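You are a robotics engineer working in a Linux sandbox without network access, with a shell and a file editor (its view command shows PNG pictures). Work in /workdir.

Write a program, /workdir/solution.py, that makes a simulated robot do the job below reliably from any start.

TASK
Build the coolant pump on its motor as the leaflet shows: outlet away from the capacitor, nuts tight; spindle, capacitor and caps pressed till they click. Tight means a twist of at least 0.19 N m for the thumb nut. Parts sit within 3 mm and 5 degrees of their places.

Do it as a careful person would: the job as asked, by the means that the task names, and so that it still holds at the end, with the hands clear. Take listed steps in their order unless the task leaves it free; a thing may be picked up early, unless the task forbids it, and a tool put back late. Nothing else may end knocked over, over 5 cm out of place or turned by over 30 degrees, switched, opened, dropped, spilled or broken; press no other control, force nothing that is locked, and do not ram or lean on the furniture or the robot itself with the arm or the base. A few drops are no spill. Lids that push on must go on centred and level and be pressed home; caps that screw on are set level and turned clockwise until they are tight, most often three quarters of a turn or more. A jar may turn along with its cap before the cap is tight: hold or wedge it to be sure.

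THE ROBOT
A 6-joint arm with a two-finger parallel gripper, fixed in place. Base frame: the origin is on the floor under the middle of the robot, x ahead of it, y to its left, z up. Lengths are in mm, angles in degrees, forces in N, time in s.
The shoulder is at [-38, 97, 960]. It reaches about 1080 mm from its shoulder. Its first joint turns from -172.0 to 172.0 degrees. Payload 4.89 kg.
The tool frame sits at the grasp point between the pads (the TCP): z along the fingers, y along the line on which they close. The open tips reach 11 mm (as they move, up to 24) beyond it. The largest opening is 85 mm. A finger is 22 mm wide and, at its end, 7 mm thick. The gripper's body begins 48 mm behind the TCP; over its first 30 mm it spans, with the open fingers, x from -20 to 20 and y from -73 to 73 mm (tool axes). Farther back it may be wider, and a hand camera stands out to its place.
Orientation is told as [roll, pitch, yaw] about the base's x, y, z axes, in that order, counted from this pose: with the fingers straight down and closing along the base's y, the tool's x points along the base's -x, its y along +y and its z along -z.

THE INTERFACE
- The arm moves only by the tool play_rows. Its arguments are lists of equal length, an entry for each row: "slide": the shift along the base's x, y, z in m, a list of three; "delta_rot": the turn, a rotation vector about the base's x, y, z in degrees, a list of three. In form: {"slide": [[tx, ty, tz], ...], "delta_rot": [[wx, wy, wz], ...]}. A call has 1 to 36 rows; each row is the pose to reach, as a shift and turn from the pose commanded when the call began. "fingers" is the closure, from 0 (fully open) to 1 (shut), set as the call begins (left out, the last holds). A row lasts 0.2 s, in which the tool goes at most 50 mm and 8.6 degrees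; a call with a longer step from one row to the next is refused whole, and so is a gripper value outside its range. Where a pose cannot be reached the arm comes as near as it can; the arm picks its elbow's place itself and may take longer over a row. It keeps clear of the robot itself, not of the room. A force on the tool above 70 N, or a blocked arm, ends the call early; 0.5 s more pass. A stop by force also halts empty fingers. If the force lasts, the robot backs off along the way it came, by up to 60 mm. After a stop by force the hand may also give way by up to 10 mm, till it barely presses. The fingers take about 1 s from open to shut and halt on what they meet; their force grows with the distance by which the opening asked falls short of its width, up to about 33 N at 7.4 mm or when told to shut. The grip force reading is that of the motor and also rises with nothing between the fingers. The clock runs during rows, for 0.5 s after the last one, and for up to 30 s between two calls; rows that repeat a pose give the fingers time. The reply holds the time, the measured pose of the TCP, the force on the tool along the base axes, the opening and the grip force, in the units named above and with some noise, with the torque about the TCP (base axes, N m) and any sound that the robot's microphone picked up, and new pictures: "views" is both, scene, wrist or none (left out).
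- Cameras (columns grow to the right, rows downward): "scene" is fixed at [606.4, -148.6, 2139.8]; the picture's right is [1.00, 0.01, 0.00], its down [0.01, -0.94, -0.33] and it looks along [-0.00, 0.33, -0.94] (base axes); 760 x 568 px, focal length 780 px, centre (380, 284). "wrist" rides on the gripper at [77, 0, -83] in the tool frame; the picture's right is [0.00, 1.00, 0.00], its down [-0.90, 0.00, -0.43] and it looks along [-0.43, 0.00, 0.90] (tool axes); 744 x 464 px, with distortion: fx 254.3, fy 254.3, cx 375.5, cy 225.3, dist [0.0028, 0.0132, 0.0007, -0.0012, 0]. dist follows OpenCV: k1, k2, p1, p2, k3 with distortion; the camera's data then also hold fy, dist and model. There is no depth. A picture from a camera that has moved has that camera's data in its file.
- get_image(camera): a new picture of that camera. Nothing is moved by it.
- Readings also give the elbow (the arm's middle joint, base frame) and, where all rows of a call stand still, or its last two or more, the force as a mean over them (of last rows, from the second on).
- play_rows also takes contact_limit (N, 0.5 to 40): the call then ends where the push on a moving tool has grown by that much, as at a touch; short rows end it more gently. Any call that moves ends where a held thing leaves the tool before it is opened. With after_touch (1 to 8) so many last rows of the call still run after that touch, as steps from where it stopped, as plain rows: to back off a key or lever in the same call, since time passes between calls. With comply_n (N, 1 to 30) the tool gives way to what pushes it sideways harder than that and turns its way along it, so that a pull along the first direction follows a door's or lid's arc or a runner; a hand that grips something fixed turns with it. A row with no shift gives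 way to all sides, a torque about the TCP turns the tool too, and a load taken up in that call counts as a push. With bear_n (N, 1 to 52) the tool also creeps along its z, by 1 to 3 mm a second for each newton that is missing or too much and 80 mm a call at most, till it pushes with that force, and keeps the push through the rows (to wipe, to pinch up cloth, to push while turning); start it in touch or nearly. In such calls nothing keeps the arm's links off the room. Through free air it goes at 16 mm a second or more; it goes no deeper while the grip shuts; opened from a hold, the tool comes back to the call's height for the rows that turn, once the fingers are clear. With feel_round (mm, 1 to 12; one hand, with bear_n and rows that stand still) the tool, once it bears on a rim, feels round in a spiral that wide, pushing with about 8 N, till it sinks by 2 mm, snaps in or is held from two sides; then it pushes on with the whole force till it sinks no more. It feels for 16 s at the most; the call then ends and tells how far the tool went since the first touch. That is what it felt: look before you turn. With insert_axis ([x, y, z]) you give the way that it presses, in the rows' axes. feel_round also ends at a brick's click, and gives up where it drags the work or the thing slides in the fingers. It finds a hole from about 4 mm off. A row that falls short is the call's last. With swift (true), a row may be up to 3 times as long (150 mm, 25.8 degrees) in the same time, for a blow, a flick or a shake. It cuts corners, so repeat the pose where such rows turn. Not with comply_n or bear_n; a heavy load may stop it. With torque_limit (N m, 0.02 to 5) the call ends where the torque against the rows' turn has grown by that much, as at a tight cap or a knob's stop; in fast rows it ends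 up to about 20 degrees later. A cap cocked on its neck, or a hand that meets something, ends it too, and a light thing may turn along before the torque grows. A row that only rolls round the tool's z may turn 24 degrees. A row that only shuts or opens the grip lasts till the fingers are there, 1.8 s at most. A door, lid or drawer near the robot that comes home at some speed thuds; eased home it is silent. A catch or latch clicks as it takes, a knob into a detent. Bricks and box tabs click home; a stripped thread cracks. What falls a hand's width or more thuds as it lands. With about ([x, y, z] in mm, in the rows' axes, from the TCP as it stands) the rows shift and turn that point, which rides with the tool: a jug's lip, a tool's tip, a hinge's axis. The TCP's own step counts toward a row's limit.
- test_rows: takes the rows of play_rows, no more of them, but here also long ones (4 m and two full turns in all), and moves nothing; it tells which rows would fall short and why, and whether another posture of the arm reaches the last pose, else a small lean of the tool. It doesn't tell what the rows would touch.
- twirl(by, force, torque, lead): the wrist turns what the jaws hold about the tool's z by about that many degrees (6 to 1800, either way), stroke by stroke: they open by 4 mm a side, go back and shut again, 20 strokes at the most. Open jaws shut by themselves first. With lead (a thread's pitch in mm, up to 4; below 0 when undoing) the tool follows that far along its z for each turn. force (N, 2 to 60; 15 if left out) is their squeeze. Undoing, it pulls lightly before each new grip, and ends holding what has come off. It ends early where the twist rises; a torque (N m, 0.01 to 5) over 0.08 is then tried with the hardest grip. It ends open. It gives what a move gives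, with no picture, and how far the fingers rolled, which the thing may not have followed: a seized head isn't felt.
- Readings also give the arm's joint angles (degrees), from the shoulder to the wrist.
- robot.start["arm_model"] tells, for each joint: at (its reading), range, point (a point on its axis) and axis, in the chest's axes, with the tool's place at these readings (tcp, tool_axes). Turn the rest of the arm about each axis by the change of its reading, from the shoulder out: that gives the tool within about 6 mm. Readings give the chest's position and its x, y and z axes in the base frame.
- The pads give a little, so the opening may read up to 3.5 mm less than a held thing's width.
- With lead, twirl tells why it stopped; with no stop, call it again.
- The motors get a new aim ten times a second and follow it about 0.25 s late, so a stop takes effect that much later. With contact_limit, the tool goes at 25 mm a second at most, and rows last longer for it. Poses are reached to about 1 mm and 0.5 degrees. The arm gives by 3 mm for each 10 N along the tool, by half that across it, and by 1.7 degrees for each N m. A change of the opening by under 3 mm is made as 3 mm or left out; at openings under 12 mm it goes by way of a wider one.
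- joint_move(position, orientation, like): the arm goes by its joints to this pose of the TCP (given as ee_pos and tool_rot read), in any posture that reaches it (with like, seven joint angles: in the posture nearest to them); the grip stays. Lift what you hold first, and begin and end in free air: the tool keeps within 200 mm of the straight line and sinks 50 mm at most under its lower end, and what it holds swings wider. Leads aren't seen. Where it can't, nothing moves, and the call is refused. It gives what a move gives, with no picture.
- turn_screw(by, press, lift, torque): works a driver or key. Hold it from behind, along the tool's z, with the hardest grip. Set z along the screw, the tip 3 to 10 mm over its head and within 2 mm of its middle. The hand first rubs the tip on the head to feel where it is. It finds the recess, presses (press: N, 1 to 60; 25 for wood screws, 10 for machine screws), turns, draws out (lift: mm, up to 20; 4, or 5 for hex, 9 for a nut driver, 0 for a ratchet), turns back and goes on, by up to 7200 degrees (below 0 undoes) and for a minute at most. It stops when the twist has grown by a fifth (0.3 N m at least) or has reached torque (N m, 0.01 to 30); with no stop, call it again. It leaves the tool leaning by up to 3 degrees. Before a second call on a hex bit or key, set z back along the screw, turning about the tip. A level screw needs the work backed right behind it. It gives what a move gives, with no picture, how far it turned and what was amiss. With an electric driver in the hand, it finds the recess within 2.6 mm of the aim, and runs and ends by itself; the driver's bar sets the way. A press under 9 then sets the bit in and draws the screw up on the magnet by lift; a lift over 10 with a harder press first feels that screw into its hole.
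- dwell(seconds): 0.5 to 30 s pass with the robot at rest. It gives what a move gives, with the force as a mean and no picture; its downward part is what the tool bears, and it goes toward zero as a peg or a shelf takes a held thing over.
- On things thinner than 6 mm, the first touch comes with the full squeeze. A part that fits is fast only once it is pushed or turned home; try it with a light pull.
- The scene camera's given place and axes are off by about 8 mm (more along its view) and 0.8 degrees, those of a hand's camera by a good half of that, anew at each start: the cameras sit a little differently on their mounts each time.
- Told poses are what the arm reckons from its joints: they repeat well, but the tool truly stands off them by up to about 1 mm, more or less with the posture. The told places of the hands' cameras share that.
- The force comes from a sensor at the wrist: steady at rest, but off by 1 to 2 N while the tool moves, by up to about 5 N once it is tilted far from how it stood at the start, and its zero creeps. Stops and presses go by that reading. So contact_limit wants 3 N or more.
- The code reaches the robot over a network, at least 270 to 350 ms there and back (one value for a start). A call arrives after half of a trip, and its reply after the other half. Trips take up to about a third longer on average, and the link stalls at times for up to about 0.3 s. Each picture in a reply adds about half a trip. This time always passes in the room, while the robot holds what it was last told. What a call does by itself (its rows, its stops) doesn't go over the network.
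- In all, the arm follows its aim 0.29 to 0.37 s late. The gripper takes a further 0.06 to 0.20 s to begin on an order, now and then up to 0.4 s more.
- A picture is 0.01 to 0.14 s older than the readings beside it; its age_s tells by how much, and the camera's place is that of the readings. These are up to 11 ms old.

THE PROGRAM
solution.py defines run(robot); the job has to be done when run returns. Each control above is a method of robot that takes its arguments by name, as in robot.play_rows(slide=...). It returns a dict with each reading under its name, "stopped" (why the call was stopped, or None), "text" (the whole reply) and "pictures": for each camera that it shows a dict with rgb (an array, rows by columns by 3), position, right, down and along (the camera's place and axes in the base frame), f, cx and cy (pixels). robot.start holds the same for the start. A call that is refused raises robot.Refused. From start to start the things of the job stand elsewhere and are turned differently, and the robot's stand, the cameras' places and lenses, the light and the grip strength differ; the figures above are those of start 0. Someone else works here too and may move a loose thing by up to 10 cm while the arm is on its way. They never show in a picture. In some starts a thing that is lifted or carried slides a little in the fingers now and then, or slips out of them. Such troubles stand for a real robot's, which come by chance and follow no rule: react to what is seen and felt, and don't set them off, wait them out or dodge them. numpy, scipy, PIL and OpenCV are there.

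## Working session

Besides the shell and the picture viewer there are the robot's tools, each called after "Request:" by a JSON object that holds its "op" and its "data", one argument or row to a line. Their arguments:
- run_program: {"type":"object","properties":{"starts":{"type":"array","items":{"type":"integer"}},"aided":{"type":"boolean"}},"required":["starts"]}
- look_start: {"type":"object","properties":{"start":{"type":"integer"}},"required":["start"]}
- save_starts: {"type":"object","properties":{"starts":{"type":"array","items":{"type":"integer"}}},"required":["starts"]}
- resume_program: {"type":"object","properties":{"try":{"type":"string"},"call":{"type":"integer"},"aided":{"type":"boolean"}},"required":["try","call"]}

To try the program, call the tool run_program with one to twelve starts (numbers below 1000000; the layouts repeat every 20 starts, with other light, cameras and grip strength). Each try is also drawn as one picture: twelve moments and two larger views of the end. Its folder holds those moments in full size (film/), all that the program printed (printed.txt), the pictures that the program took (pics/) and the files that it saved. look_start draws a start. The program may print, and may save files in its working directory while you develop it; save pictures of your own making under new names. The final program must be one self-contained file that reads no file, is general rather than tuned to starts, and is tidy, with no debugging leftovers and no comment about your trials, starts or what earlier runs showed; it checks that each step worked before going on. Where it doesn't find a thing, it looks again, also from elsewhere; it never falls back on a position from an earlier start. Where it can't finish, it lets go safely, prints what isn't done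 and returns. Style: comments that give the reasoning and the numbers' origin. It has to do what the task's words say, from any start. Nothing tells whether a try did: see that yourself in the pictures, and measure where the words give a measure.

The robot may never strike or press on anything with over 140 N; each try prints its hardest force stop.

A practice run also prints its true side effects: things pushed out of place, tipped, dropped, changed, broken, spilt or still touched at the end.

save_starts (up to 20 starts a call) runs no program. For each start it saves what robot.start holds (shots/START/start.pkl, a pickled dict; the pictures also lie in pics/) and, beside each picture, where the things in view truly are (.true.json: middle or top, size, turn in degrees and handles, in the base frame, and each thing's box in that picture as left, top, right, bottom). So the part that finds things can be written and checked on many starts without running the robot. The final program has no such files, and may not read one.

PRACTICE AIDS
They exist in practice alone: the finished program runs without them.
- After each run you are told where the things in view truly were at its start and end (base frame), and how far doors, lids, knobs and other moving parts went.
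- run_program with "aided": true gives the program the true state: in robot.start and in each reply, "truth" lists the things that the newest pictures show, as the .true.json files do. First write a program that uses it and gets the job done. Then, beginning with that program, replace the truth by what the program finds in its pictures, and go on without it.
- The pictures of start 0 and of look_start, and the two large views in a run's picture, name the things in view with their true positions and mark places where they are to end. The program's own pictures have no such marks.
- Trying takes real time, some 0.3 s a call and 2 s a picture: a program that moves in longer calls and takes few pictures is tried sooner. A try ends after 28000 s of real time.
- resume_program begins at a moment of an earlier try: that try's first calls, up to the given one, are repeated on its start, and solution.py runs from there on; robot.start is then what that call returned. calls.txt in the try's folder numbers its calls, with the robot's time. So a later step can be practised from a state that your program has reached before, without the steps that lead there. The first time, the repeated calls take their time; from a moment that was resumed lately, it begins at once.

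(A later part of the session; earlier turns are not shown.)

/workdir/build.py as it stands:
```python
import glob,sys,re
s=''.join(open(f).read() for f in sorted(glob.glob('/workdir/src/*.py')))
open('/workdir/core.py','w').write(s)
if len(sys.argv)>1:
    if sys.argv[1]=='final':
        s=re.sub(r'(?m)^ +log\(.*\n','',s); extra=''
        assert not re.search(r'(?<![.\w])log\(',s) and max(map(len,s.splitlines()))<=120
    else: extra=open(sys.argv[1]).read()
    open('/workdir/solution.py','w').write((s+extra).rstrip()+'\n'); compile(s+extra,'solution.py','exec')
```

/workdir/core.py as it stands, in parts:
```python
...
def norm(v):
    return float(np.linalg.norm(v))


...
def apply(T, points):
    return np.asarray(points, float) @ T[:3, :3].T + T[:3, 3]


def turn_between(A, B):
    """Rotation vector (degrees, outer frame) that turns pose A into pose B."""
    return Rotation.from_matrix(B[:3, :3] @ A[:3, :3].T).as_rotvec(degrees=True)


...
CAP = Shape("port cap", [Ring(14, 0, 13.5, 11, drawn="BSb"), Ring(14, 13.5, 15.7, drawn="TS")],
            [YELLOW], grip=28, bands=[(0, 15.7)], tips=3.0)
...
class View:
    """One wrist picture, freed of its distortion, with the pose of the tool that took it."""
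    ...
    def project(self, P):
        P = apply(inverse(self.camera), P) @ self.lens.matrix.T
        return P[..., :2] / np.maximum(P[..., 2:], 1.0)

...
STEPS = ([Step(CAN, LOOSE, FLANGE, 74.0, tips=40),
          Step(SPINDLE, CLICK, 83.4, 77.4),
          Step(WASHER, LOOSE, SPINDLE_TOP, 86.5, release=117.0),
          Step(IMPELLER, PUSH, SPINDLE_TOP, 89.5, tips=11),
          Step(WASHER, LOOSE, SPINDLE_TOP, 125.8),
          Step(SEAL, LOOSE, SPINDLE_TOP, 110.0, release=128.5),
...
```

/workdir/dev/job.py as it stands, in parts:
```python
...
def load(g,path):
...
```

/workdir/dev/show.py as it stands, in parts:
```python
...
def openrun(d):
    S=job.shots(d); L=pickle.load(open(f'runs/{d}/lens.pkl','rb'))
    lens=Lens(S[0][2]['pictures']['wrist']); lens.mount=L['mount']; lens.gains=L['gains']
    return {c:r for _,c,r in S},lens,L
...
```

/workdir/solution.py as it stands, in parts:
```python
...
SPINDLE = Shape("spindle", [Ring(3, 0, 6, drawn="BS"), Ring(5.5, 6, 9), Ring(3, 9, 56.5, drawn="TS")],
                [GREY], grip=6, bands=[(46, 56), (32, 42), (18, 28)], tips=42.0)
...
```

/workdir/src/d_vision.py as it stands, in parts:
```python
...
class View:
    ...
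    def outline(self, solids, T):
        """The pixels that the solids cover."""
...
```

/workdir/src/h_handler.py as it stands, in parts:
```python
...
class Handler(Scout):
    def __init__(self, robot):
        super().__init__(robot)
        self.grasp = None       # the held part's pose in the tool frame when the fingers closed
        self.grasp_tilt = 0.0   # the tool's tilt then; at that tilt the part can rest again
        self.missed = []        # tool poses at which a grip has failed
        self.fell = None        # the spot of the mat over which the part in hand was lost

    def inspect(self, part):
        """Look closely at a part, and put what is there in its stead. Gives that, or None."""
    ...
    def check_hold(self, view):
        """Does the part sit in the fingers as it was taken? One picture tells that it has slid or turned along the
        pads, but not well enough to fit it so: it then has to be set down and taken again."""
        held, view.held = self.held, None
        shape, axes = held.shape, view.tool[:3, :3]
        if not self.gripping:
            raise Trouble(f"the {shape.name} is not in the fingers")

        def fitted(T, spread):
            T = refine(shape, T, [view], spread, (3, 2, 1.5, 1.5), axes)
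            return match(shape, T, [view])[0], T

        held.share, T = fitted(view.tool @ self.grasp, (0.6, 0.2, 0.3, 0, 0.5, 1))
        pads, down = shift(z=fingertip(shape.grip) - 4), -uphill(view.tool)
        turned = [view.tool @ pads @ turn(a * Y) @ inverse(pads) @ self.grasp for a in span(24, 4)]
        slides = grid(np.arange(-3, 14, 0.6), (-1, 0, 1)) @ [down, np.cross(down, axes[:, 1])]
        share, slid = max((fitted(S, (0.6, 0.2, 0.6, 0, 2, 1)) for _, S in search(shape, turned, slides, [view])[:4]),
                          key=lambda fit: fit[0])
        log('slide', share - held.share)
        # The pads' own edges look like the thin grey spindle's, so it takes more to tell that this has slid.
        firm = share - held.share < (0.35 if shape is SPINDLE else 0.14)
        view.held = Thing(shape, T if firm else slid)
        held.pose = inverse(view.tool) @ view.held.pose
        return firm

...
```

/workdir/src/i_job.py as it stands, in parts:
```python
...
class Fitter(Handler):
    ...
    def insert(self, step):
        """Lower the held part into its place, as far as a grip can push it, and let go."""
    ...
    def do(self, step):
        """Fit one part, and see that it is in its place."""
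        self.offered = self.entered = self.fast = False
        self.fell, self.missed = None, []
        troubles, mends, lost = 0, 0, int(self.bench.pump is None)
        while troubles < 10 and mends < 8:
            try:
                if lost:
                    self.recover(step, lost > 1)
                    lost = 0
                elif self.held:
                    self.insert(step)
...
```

```bash
cd /workdir; for r in runs/037_start135 runs/038_start125 runs/039_start131; do echo "-- $r"; grep -v "pump d\|tour\|survey \|pump views\|lower\|push" $r/log.txt | cut -c1-140 | head -40; done
```

```text
-- runs/037_start135
[481 2406] inspect port cap -> port cap at [538.  461.6 759.7] err [-1.  -0.4 -0.3] lean 180/180 sh 0.73 ev 221
[489 2451] hold d [ 0.3 -0.   0.6] 0 sh 0.66 0.05 w 28.10 at [546.9 443.5 799.8] err [-1.1  0.5 -0.2] lean 180/180
[489 2451] picked tilt 55.00 slant -125.00 width 28.10
[496 2486] set down tilt -35.00 90 at [524. 319. 754.] err [  0.   0. -50.] lean 90/90
[506 2545] inspect port cap -> port cap at [523.7 319.  753.7] err [-0.3 -0.  -0.3] lean 90/90 sh 0.66 ev 161
[514 2576] hold d [-0.3 -0.2  0.1] 0 sh 0.65 -0.00 w 28.10 at [523.4 319.5 798.6] err [-0.6  0.5 -0.4] lean 90/90
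[514 2576] picked tilt 55.19 slant -35.00 width 28.10
[521 2604] set down tilt -23.00 12 at [524.  319.  750.7] err [  0.    0.  -51.3] lean 12/168
[525 2626] inspect port cap -> port cap at [522.1 320.9 747.3] err [-0.9 -0.1 -0.7] lean 180/180 sh 0.76 ev 246
[532 2660] hold d [-0.   0.1  0.2] 0 sh 0.72 0.01 w 27.60 at [522.2 320.9 791.9] err [-0.8 -0.1 -1.1] lean 180/180
[532 2660] picked tilt 55.00 slant -125.00 width 27.60
[538 2688] set down tilt -35.00 90 at [524.  319.  753.9] err [  0.    0.  -51.1] lean 90/90
[548 2747] inspect port cap -> port cap at [523.4 316.9 753.6] err [-0.6 -0.1 -0.4] lean 90/90 sh 0.65 ev 139
[556 2778] hold d [-0.9 -0.1  2.3] -3 sh 0.55 0.14 w 27.60 at [522.1 316.7 795.8] err [-1.9 -0.3 -3.2] lean 87/89
[556 2778] picked tilt 50.07 slant -40.00 width 27.60
[562 2800] set down tilt -28.00 12 at [524. 319. 750.] err [  1.   0. -52.] lean 9/11
[566 2822] inspect port cap -> port cap at [521.7 318.8 747. ] err [-0.3 -0.2 -1. ] lean 0/0 sh 0.83 ev 202
[572 2840] hold d [-0.2 -0.   0.2] 0 sh 0.50 0.04 w 27.60 at [522.  318.6 791.5] err [-0.   0.6 -1.5] lean 0/0
[572 2840] picked tilt -0.00 slant 0.00 width 27.60
[573 2858] hold d [-0.1  0.   0.3] 0 sh 0.57 0.03 w 27.60 at [590.8 582.1 964.5] err [-0.2  0.1 -1.5] lean 0/0
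[574 2860] hold d [-0.1  0.   0.3] 0 sh 0.54 0.06 w 27.60 at [591.6 582.8 934.4] err [-0.4  0.8 -1.6] lean 0/0
[581 2878] locate [0.3 0.1 1.2] 1.20 0.79 1.00
[594 2906] locate [ 0.2  0.1 -0.5] 0.84 0.81 1.00
[594 2906] == state 13 call 594 real 510
[606 2966] inspect something -> capacitor at [249.4 667.1 761.9] err [ 0.4 -0.9 -0.1] lean 90/90 sh 0.60 ev 164
[614 3001] hold d [-0.3  0.1  0. ] 0 sh 0.65 -0.07 w 24.50 at [249.2 666.8 807.1] err [-0.8 -0.2 -0.9] lean 90/90
[614 3001] picked tilt 35.02 slant -55.00 width 24.50
[616 3024] hold d [-0.1  0.1  0. ] 0 sh 0.65 0.03 w 24.50 at [480.4 466.5 968.4] err [-0.6  0.5 -1.6] lean 1/0
[618 3030] hold d [-0.4  0.1  0.1] 0 sh 0.62 0.02 w 24.50 at [480.  466.9 872.4] err [-0.   0.9 -0.6] lean 1/0
[626 3052] locate [-0.4  0.2  3.9] 0.61 0.75 0.87
[633 3069] TROUBLE Trouble('the arm did not get there: stopped in row 4: the force on the tool passed its limit at 70 N (the readings are fr
[644 3105] recovered [('apacitor', 481.0, 467.0, 849.0, 0)]
[646 3122] locate [-0.3 -0.1  0.2] 0.97 0.65 0.86
[646 3122] == state 14 call 646 real 747
-- runs/038_start125
[459 2327] inspect capacitor -> capacitor at [482.7 523.6 751.9] err [ 0.7  0.6 -0.1] lean 89/90 sh 0.72 ev 284
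[465 2352] hold d [ 0.3  0.  -0.1] 0 sh 0.59 -0.01 w 24.30 at [481.8 523.3 797.1] err [ 0.8  0.3 -0.9] lean 89/90
[465 2352] picked tilt 1.23 slant 90.00 width 24.30
[471 2382] set down tilt 0.00 90 at [554.  459.  752.2] err [  0.   -1.  -49.8] lean 90/91
[475 2407] inspect capacitor -> capacitor at [553.8 459.9 751.9] err [ 0.8  0.9 -0.1] lean 90/90 sh 0.74 ev 301
[482 2436] hold d [-0.2 -0.   0.1] 0 sh 0.67 -0.00 w 24.30 at [553.5 460.5 796.4] err [ 0.5  0.5 -0.6] lean 90/90
[482 2436] picked tilt 40.15 slant -50.00 width 24.30
[483 2457] hold d [ 0.  -0.1  0.1] 0 sh 0.60 0.01 w 24.30 at [382.4 255.6 968.6] err [ 0.4 -0.4 -0.4] lean 1/0
[485 2464] hold d [ 0.  -0.2  0.1] 0 sh 0.67 -0.00 w 24.30 at [382.5 255.9 872.2] err [ 0.5 -0.1 -0.8] lean 0/0
[492 2485] locate [ 0.4 -0.1 -0.5] 0.98 0.82 1.00
[492 2485] == state 14 call 492 real 157
-- runs/039_start131
[889 4150] inspect port cap -> port cap at [486.2 340.  758.7] lean 180 sh 0.60 ev 125
[897 4197] hold d [ 0.7 -0.   0.5] 0 sh 0.56 0.03 w 27.70 at [476.3 321.9 798.5] lean 180
[897 4197] picked tilt 55.00 slant -125.00 width 27.70
[904 4246] set down tilt -25.00 100 at [138.  634.  755.2] lean 100
[914 4304] inspect port cap -> port cap at [133.3 632.5 753.6] lean 90 sh 0.65 ev 157
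[921 4333] hold d [-2.8  0.   4.4] -3 sh 0.50 0.16 w 27.40 at [131.5 631.5 793.8] lean 87
[921 4333] picked tilt 55.36 slant -35.00 width 27.40
[927 4357] set down tilt -23.00 12 at [138.  634.  749.8] lean 9
[931 4381] inspect port cap -> port cap at [133.7 635.  746.9] lean 0 sh 0.76 ev 170
[938 4400] hold d [-0.3 -0.1  0.2] 0 sh 0.38 0.07 w 27.70 at [133.8 634.9 791.5] lean 0
[938 4400] picked tilt -0.00 slant 0.00 width 27.70
[939 4427] hold d [-0.3  0.1  0.1] 0 sh 0.39 0.02 w 27.70 at [562.2 339.9 964.3] lean 0
[940 4429] hold d [1.1 0.  2. ] -28 sh 0.38 0.18 w 27.70 at [561.9 339.2 932.6] lean 28
[940 4429] TROUBLE Trouble('the port cap has slid in the fingers')
[948 4469] set down tilt -0.00 None at [138.  634.  753.5] lean 28
[957 4505] recovered []
[959 4532] locate [-3.6  1.4  8.1] 2.54 0.29 0.00
[963 4556] inspect port cap -> port cap at [139.3 633.9 747.1] lean 0 sh 0.77 ev 175
[969 4573] hold d [ 0.  -0.   0.3] 0 sh 0.35 0.02 w 27.40 at [139.5 633.9 791.2] lean 0
[969 4573] picked tilt -0.00 slant 0.00 width 27.40
[970 4600] hold d [0.  0.  0.1] 0 sh 0.35 0.06 w 27.40 at [562.6 340.1 964.1] lean 0
[971 4602] hold d [0.1 0.  0.3] 0 sh 0.37 0.11 w 27.40 at [562.2 340.  934.8] lean 0
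[978 4620] locate [0.  0.4 0.5] 1.07 0.68 1.00
[990 4647] locate [-0.1  0.2 -0.8] 0.83 0.70 1.00
[990 4647] == state 13 call 990 real 636
[994 4668] inspect capacitor -> capacitor at [237.  558.8 761.4] lean 90 sh 0.55 ev 131
[1002 4702] hold d [0.2 0.1 0.2] 0 sh 0.54 0.03 w 24.30 at [237.4 558.2 806. ] lean 90
[1002 4702] picked tilt 44.61 slant -45.00 width 24.30
[1003 4709] TROUBLE Trouble('the part slipped out of the fingers')
[1016 4755] recovered []
[1018 4776] locate [1.8 0.8 4.2] 0.99 0.40 0.93
[1028 4814] inspect capacitor -> capacitor at [366.7 558.4 762.1] lean 91 sh 0.58 ev 156
[1035 4851] hold d [ 0.1 -0.1  0.1] 0 sh 0.44 0.01 w 24.70 at [366.8 558.4 806.8] lean 90
[1035 4851] picked tilt 50.54 slant -40.00 width 24.70
[1037 4867] hold d [-0.  -0.1  0.2] 0 sh 0.45 0.04 w 24.70 at [466.6 468.1 968.5] lean 0
[1039 4874] hold d [ 0.1 -0.1  0.1] 0 sh 0.56 0.02 w 24.70 at [466.6 468.3 872.3] lean 0
[1046 4894] locate [-0.6 -0.1  4.7] 0.94 0.66 1.00
[1058 4923] locate [-0.5  0.2 -0.7] 0.60 0.63 1.00
[1058 4923] == state 14 call 1058 real 909
```

```bash
cd /workdir; cat dev/tools.py | head -40; cat > dev/t77.py <<'EOF'
from dev.show import *
R,lens,L=openrun('039_start131')
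H={h[0]:h for h in L['holds']}
ims=[]
for k in (938,939,940,970,971,921):
    v=View(R[k],lens); _,_,b,a=H[k]
    u=v.project(apply(v.tool@b,[CAP.middle]))[0].astype(int)
    im=R[k]['pictures']['wrist']['rgb'][:,:,::-1]
    c=im[max(u[1]-70,0):u[1]+70,u[0]-70:u[0]+70]
    ims.append(cv2.resize(c,(420,420),interpolation=cv2.INTER_CUBIC))
cv2.imwrite('v/a.png',np.vstack([np.hstack(ims[:3]),np.hstack(ims[3:])]))
EOF
python3 -m dev.t77; grep -h "hold d" runs/03[0-9]_start*/log.txt | awk '{for(i=1;i<=NF;i++) if($i=="w"){w=$(i+1); m=$(i-1)}; k=(w>26&&w<30)?"cap":"other"; if(k=="cap"){b=int(m*50+100)/50-2; h[b]++}} END{for(b in h) print b,h[b]}' | sort -n
```

```text
import sys,pickle; sys.path.insert(0,'/workdir')
from core import *
def crop(v,c,rad,size=380,models=(),gamma=1,label='',rgb=None):
    d=np.array(c)-v.eye; z=unit(d); x=v.camera[:3,0]; x=-unit(x-z*(z@x)); y=np.cross(z,x)
    k=rad/norm(d)/(size/2); g=(np.arange(size)-size/2)*k
    r=z+g[None,:,None]*x+g[:,None,None]*y
    uv=v.project(v.eye+r*100).astype('f4')
    im=cv2.remap(v.image if rgb is None else rgb,uv[...,0],uv[...,1],cv2.INTER_CUBIC)[:,:,::-1]
    im=(255*(np.clip(im,0,255)/255.)**gamma).astype('u1').copy()
    for solids,T in models:
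        P,_=visible_edges(solids,T,v,1.5); W=apply(T,P)-v.eye
        for a,b in zip(W@x/(W@z)/k+size/2,W@y/(W@z)/k+size/2): cv2.circle(im,(int(round(a*8)),int(round(b*8))),8,(255,0,255),-1,cv2.LINE_AA,3)
    cv2.putText(im,str(label),(3,14),0,.45,(0,0,255),1); return im
def sheet(ims,name='/workdir/v/a.png',cols=4):
    ims=list(ims)
    while len(ims)%cols: ims.append(ims[0]*0)
    cv2.imwrite(name,np.vstack([np.hstack(ims[i:i+cols]) for i in range(0,len(ims),cols)]))
def fitdims(make,dims,T,views,free,posefree=(0,1,2,5),reaches=(6,4,3,2,1.5,1.5,1.5),lens=None,pitch=1.5,verbose=True):
    """offline: fit dims + pose (+mount)"""
    dims=dict(dims)
    for reach in reaches:
        n=len(free)+len(posefree)+(6 if lens else 0); H=np.eye(n)*.05; g=np.zeros(n); tot=[]
        for v in views:
            def pts(dm):
                eye=apply(inverse(T),v.eye); base=make(dims); cur=make(dm); out=[]
                for s0,s1 in zip(base,cur):
                    for a,b in zip(s0.edges(eye,pitch),s1.edges(eye,pitch)): out.append(b if len(a[0])==len(b[0]) else a)
                return np.vstack([p for p,_ in out]),np.vstack([t for _,t in out])
            P,Tn=pts(dims); W=apply(T,P); keep=v.shows(W)&~hidden_by(make(dims),T,W,v.eye)
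            if keep.sum()<5: continue
            uv=v.project(W[keep]); nr=unit(v.project(apply(T,P+.1*Tn)[keep])-uv)[:,::-1]*(1,-1)
            off,st=find_edges(v,uv,nr,reach); J=[];e=1e-3
            for k in free:
                J.append(((v.project(apply(T,pts({**dims,k:dims[k]+e})[0][keep]))-uv)*nr).sum(1)/e)
            def D(k):
                x=np.zeros(6);x[k]=e; return shift(*x[:3])@turn(x[3:])
            for k in posefree: J.append(((v.project(apply(T@D(k),P[keep]))-uv)*nr).sum(1)/e)
            if lens:
                for k in range(6): J.append(((lens.pixels(apply(inverse(v.camera@D(k)),W[keep]))-uv)*nr).sum(1)/e)
            J=np.array(J).T; w=st/(1+(off/(reach*.4))**2); H+=J.T@(J*w[:,None]); g+=J.T@(w*off); tot.append((np.average(np.abs(off),weights=w+1e-9).round(2),(st*np.exp(-off**2/2)).mean().round(2)))
-0.08 1
-0.02 3
0 6
0.02 19
0.04 19
0.06 23
0.08 9
0.1 5
0.12 3
0.14 3
0.16 2
0.18 1
0.22 1
0.28 1
```

View /workdir/v/a.png

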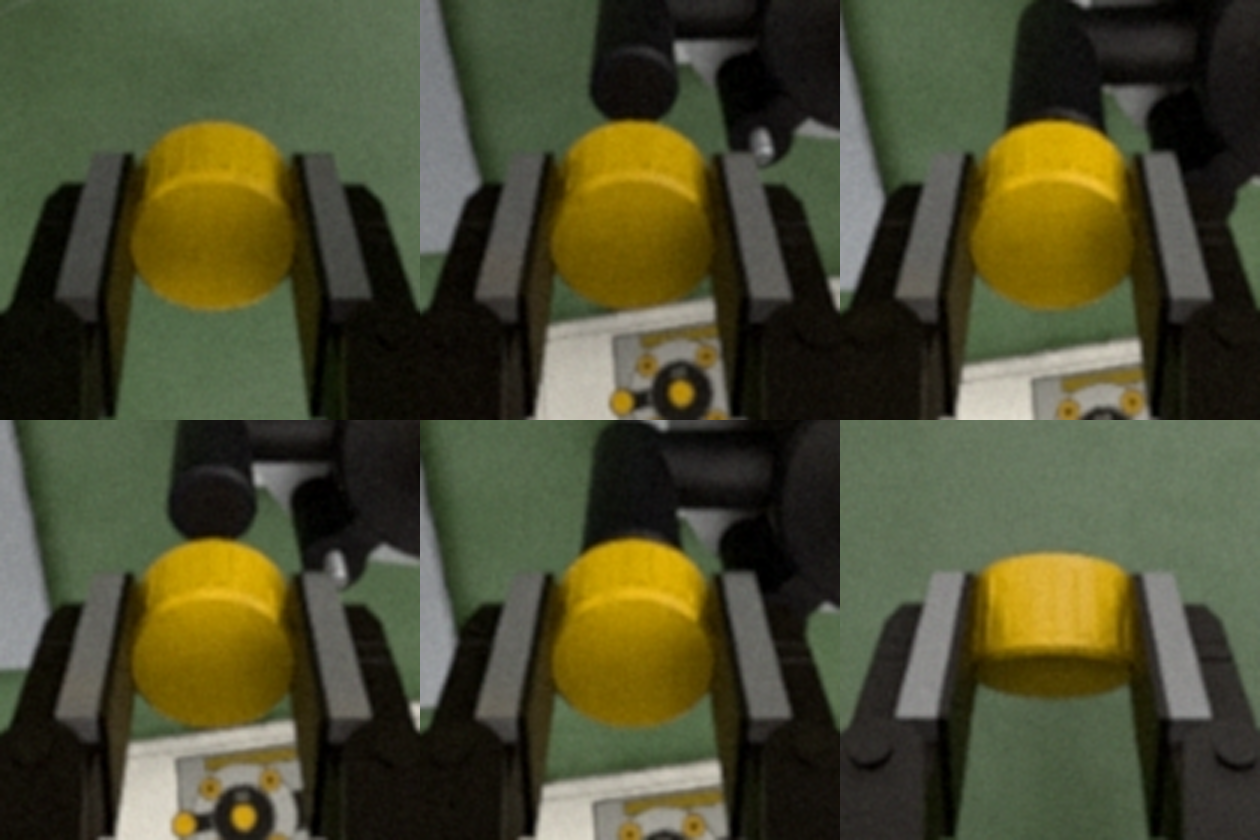

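```bash
cd /workdir; grep -n "def outline" -A 12 src/d_vision.py; grep -n "^def match" -A 32 src/d_vision.py; cat > dev/t78.py <<'EOF'
from dev.show import *
import glob,os
SH={s.shape.name:s.shape for s in STEPS}
for p in sorted(glob.glob('runs/0[23]*_start*/lens.pkl')):
    d=p.split('/')[1]; L=pickle.load(open(p,'rb'))
    al=[h for h in L.get('holds',[]) if norm(apply(h[2],SH[h[1]].middle)-apply(h[3],SH[h[1]].middle))>1.5 or norm(turn_between(h[2],h[3]))>5]
    if not al or d<'028': continue
    R,lens,L=openrun(d); lg={int(l[1:].split()[0]):l for l in open(f'runs/{d}/log.txt') if 'hold d' in l}
    for k,name,b,a in al:
        if k not in R: continue
        v=View(R[k],lens); s=SH[name]; A,B=(v.outline(s.solids,v.tool@T) for T in (a,b))
        col=np.isin(v.colours,s.colours)
        print(d,k,name[-7:],'iou %.2f'%((A&B).sum()/(A|B).sum()),'col new %.2f old %.2f'%(col[A&~B].mean(),col[B&~A].mean()),lg[k].split('hold d')[1].rstrip()[:130])
EOF
timeout 550 python3 -m dev.t78
```

```text
106:    def outline(self, solids, T):
107-        """The pixels that the solids cover."""
108-        mask = np.zeros(self.lens.frame.shape, bool)
109-        for solid in solids:
110-            P = apply(T, solid.corners())
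111-            if apply(inverse(self.camera), P)[:, 2].max() > 0:
112-                mask |= filled(mask.shape, self.project(P))
113-        return mask
114-
115-    def free(self, others=()):
116-        """The pixels in which neither the hand nor one of the other things is seen."""
117-        mask = self.lens.frame & ~grown(self.outline(self.hand, self.tool), 12)
118-        for other in [*others, *filter(None, [self.held])]:
199:def match(shape, T, views, others=()):
200-    """How well the shape's edges lie on edges of the pictures: the share that does, and the evidence (mm of edge
201-    found, less 0.4 of all that should show), which also tells a richer true pose from a plainer false one."""
202-    found = []
203-    for view in views:
204-        P, normals = visible_edges(shape.solids, T, view, shape.pitch, others)
205-        if len(P):
206-            offset, strength = find_edges(view, view.project(apply(T, P)), normals, 1.5)
207-            found.append(strength * np.exp(-0.5 * (offset / 0.8) ** 2))
208-    if sum(map(len, found)) < 8:
209-        return 0.0, -np.inf
210-    found = np.concatenate(found)
211-    due = {CAN: 0.3, SPINDLE: 0.35}.get(shape, 0.4)     # the can's inner rims are faint, and so is white on grey
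212-    return float(found.mean()), float((found - due).sum() * shape.pitch)
213-
214-
215-def refine(shape, T, views, spread, reaches=(4, 3, 2, 1.5, 1.5), frame=np.eye(3), others=(), calibrate=False):
216-    """Draw the shape's edges onto those of the pictures. spread tells how far the pose may be off: three shifts (mm)
217-    and three turns (degrees) along the axes of frame. With calibrate, the camera's mount is fitted as well."""
218-    spread = np.r_[np.maximum(spread, 1e-3), (5, 5, 5, 1, 1, 1) if calibrate else ()]
219-    total = np.zeros(len(spread))
220-    for reach in reaches:
221-        middle = apply(T, shape.middle)
222-        rows, offsets, strengths = [np.zeros((0, len(spread)))], [[]], [[]]
223-        for view in views:
224-            P, normals = visible_edges(shape.solids, T, view, shape.pitch, others)
225-            if not len(P):
226-                continue
227-            world = apply(T, P)
228-            pixels = view.project(world)
229-            offset, strength = find_edges(view, pixels, normals, reach)
230-            # Pixels along the normal for each mm that a point moves.
231-            gain = np.stack([((view.project(world + 0.01 * a) - pixels) * normals).sum(1) * 100 for a in (X, Y, Z)], 1)
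031_start65 33 net can iou 0.80 col new 0.86 old 0.00  [-8.4  0.1  5.4] -20 sh 0.18 0.21 w 57.70 at [113.  449.6 797.9] err [1.  0.6 1.9] lean 49/49
036_start125 247 seal iou 0.81 col new 0.36 old 0.06  [-2.4  0.1 -1.4] 11 sh 0.21 0.23 w 5.30 at [382.2 426.9 797. ] err [ 1.2  3.9 -0. ] lean 11/1
036_start127 1059 ort cap iou 0.84 col new 0.95 old 0.36  [-2.2 -0.  -1.3] 13 sh 0.18 0.17 w 27.60 at [548.9 440.4 808. ] lean 102
036_start127 1183 pacitor iou 0.94 col new 0.94 old 1.00  [1.5 0.1 0.4] 0 sh 0.71 0.01 w 24.30 at [471.8 611.1 871.3] lean 1
036_start128 233 seal iou 0.25 col new 0.00 old 0.14  [ 1.7  0.  10.5] 18 sh 0.16 0.19 w 5.30 at [498.1 548.3 785.9] err [  5.1   1.3 -12.1] lean 45/152
036_start129 282 seal iou 0.89 col new 0.91 old 0.00  [ 1.5 -0.2  1.4] 5 sh 0.32 0.28 w 4.10 at [360.2 710.9 811.3] err [-0.8 -4.1 -4.7] lean 36/52
036_start131 285 seal iou 0.84 col new 0.45 old 0.19  [-5.1  0.1  4.7] 6 sh 0.25 0.26 w 5.70 at [393.  587.4 803.4] err [ 3.  -1.6 -5.6] lean 44/37
036_start134 420 ort cap iou 0.92 col new 0.02 old 0.36  [ 0.6  0.2 -1.7] 22 sh 0.23 0.15 w 27.60 at [630.2 381.2 800.6] err [-2.8  0.2  2.6] lean 112/89
036_start134 457 ort cap iou 0.90 col new 0.66 old 0.78  [-2.5 -0.2  2.1] -5 sh 0.38 0.29 w 28.10 at [554.6 369.9 796. ] err [-1.4 -0.1 -3. ] lean 89/90
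036_start134 494 ort cap iou 0.94 col new 0.91 old 0.43  [-1.8  0.   2.9] -1 sh 0.47 0.14 w 27.60 at [556.4 368.8 796.6] err [-1.6 -0.2 -2.4] lean 88/90
036_start134 531 ort cap iou 0.92 col new 0.71 old 0.61  [-1.2 -0.1  1.2] -6 sh 0.35 0.22 w 28.10 at [557.  369.7 797.4] err [-1.   0.7 -1.6] lean 89/90
037_start135 556 ort cap iou 0.93 col new 1.00 old 0.44  [-0.9 -0.1  2.3] -3 sh 0.55 0.14 w 27.60 at [522.1 316.7 795.8] err [-1.9 -0.3 -3.2] lean 87/89
039_start131 921 ort cap iou 0.94 col new 1.00 old 0.60  [-2.8  0.   4.4] -3 sh 0.50 0.16 w 27.40 at [131.5 631.5 793.8] lean 87
039_start131 940 ort cap iou 0.86 col new 0.92 old 0.95  [1.1 0.  2. ] -28 sh 0.38 0.18 w 27.70 at [561.9 339.2 932.6] lean 28
```

```bash
cd /workdir; cat > /tmp/e5.py <<'EOF'
import sys; sys.path.insert(0,'/workdir')
from dev.ed import *
H='src/h_handler.py'
sub(H,'''        self.fell = None        # the spot of the mat over which the part in hand was lost
''','''        self.fell = None        # the spot of the mat over which the part in hand was lost
        self.slides = 0         # how often it seemed to have slid
''')
sub(H,'''        # The pads' own edges look like the thin grey spindle's, so it takes more to tell that this has slid.
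        firm = share - held.share < (0.35 if shape is SPINDLE else 0.14)
''','''        # The pads' own edges look like the thin grey spindle's, so it takes more to tell that this has slid. And a
        # part that seems to slide again and again more likely has edges that mislead.
        firm = share - held.share < (0.35 if shape is SPINDLE else 0.14) + 0.05 * self.slides
        self.slides += not firm
''')
sub('src/i_job.py','''        self.fell, self.missed = None, []''','''        self.fell, self.missed, self.slides = None, [], 0''')
EOF
python3 /tmp/e5.py; python3 build.py final && python3 -m pyflakes solution.py; wc -l solution.py; cp -r src bak/src_040; cp solution.py bak/solution_040.py
```

```text
2159 solution.py
python3.13: No module named pyflakes
```

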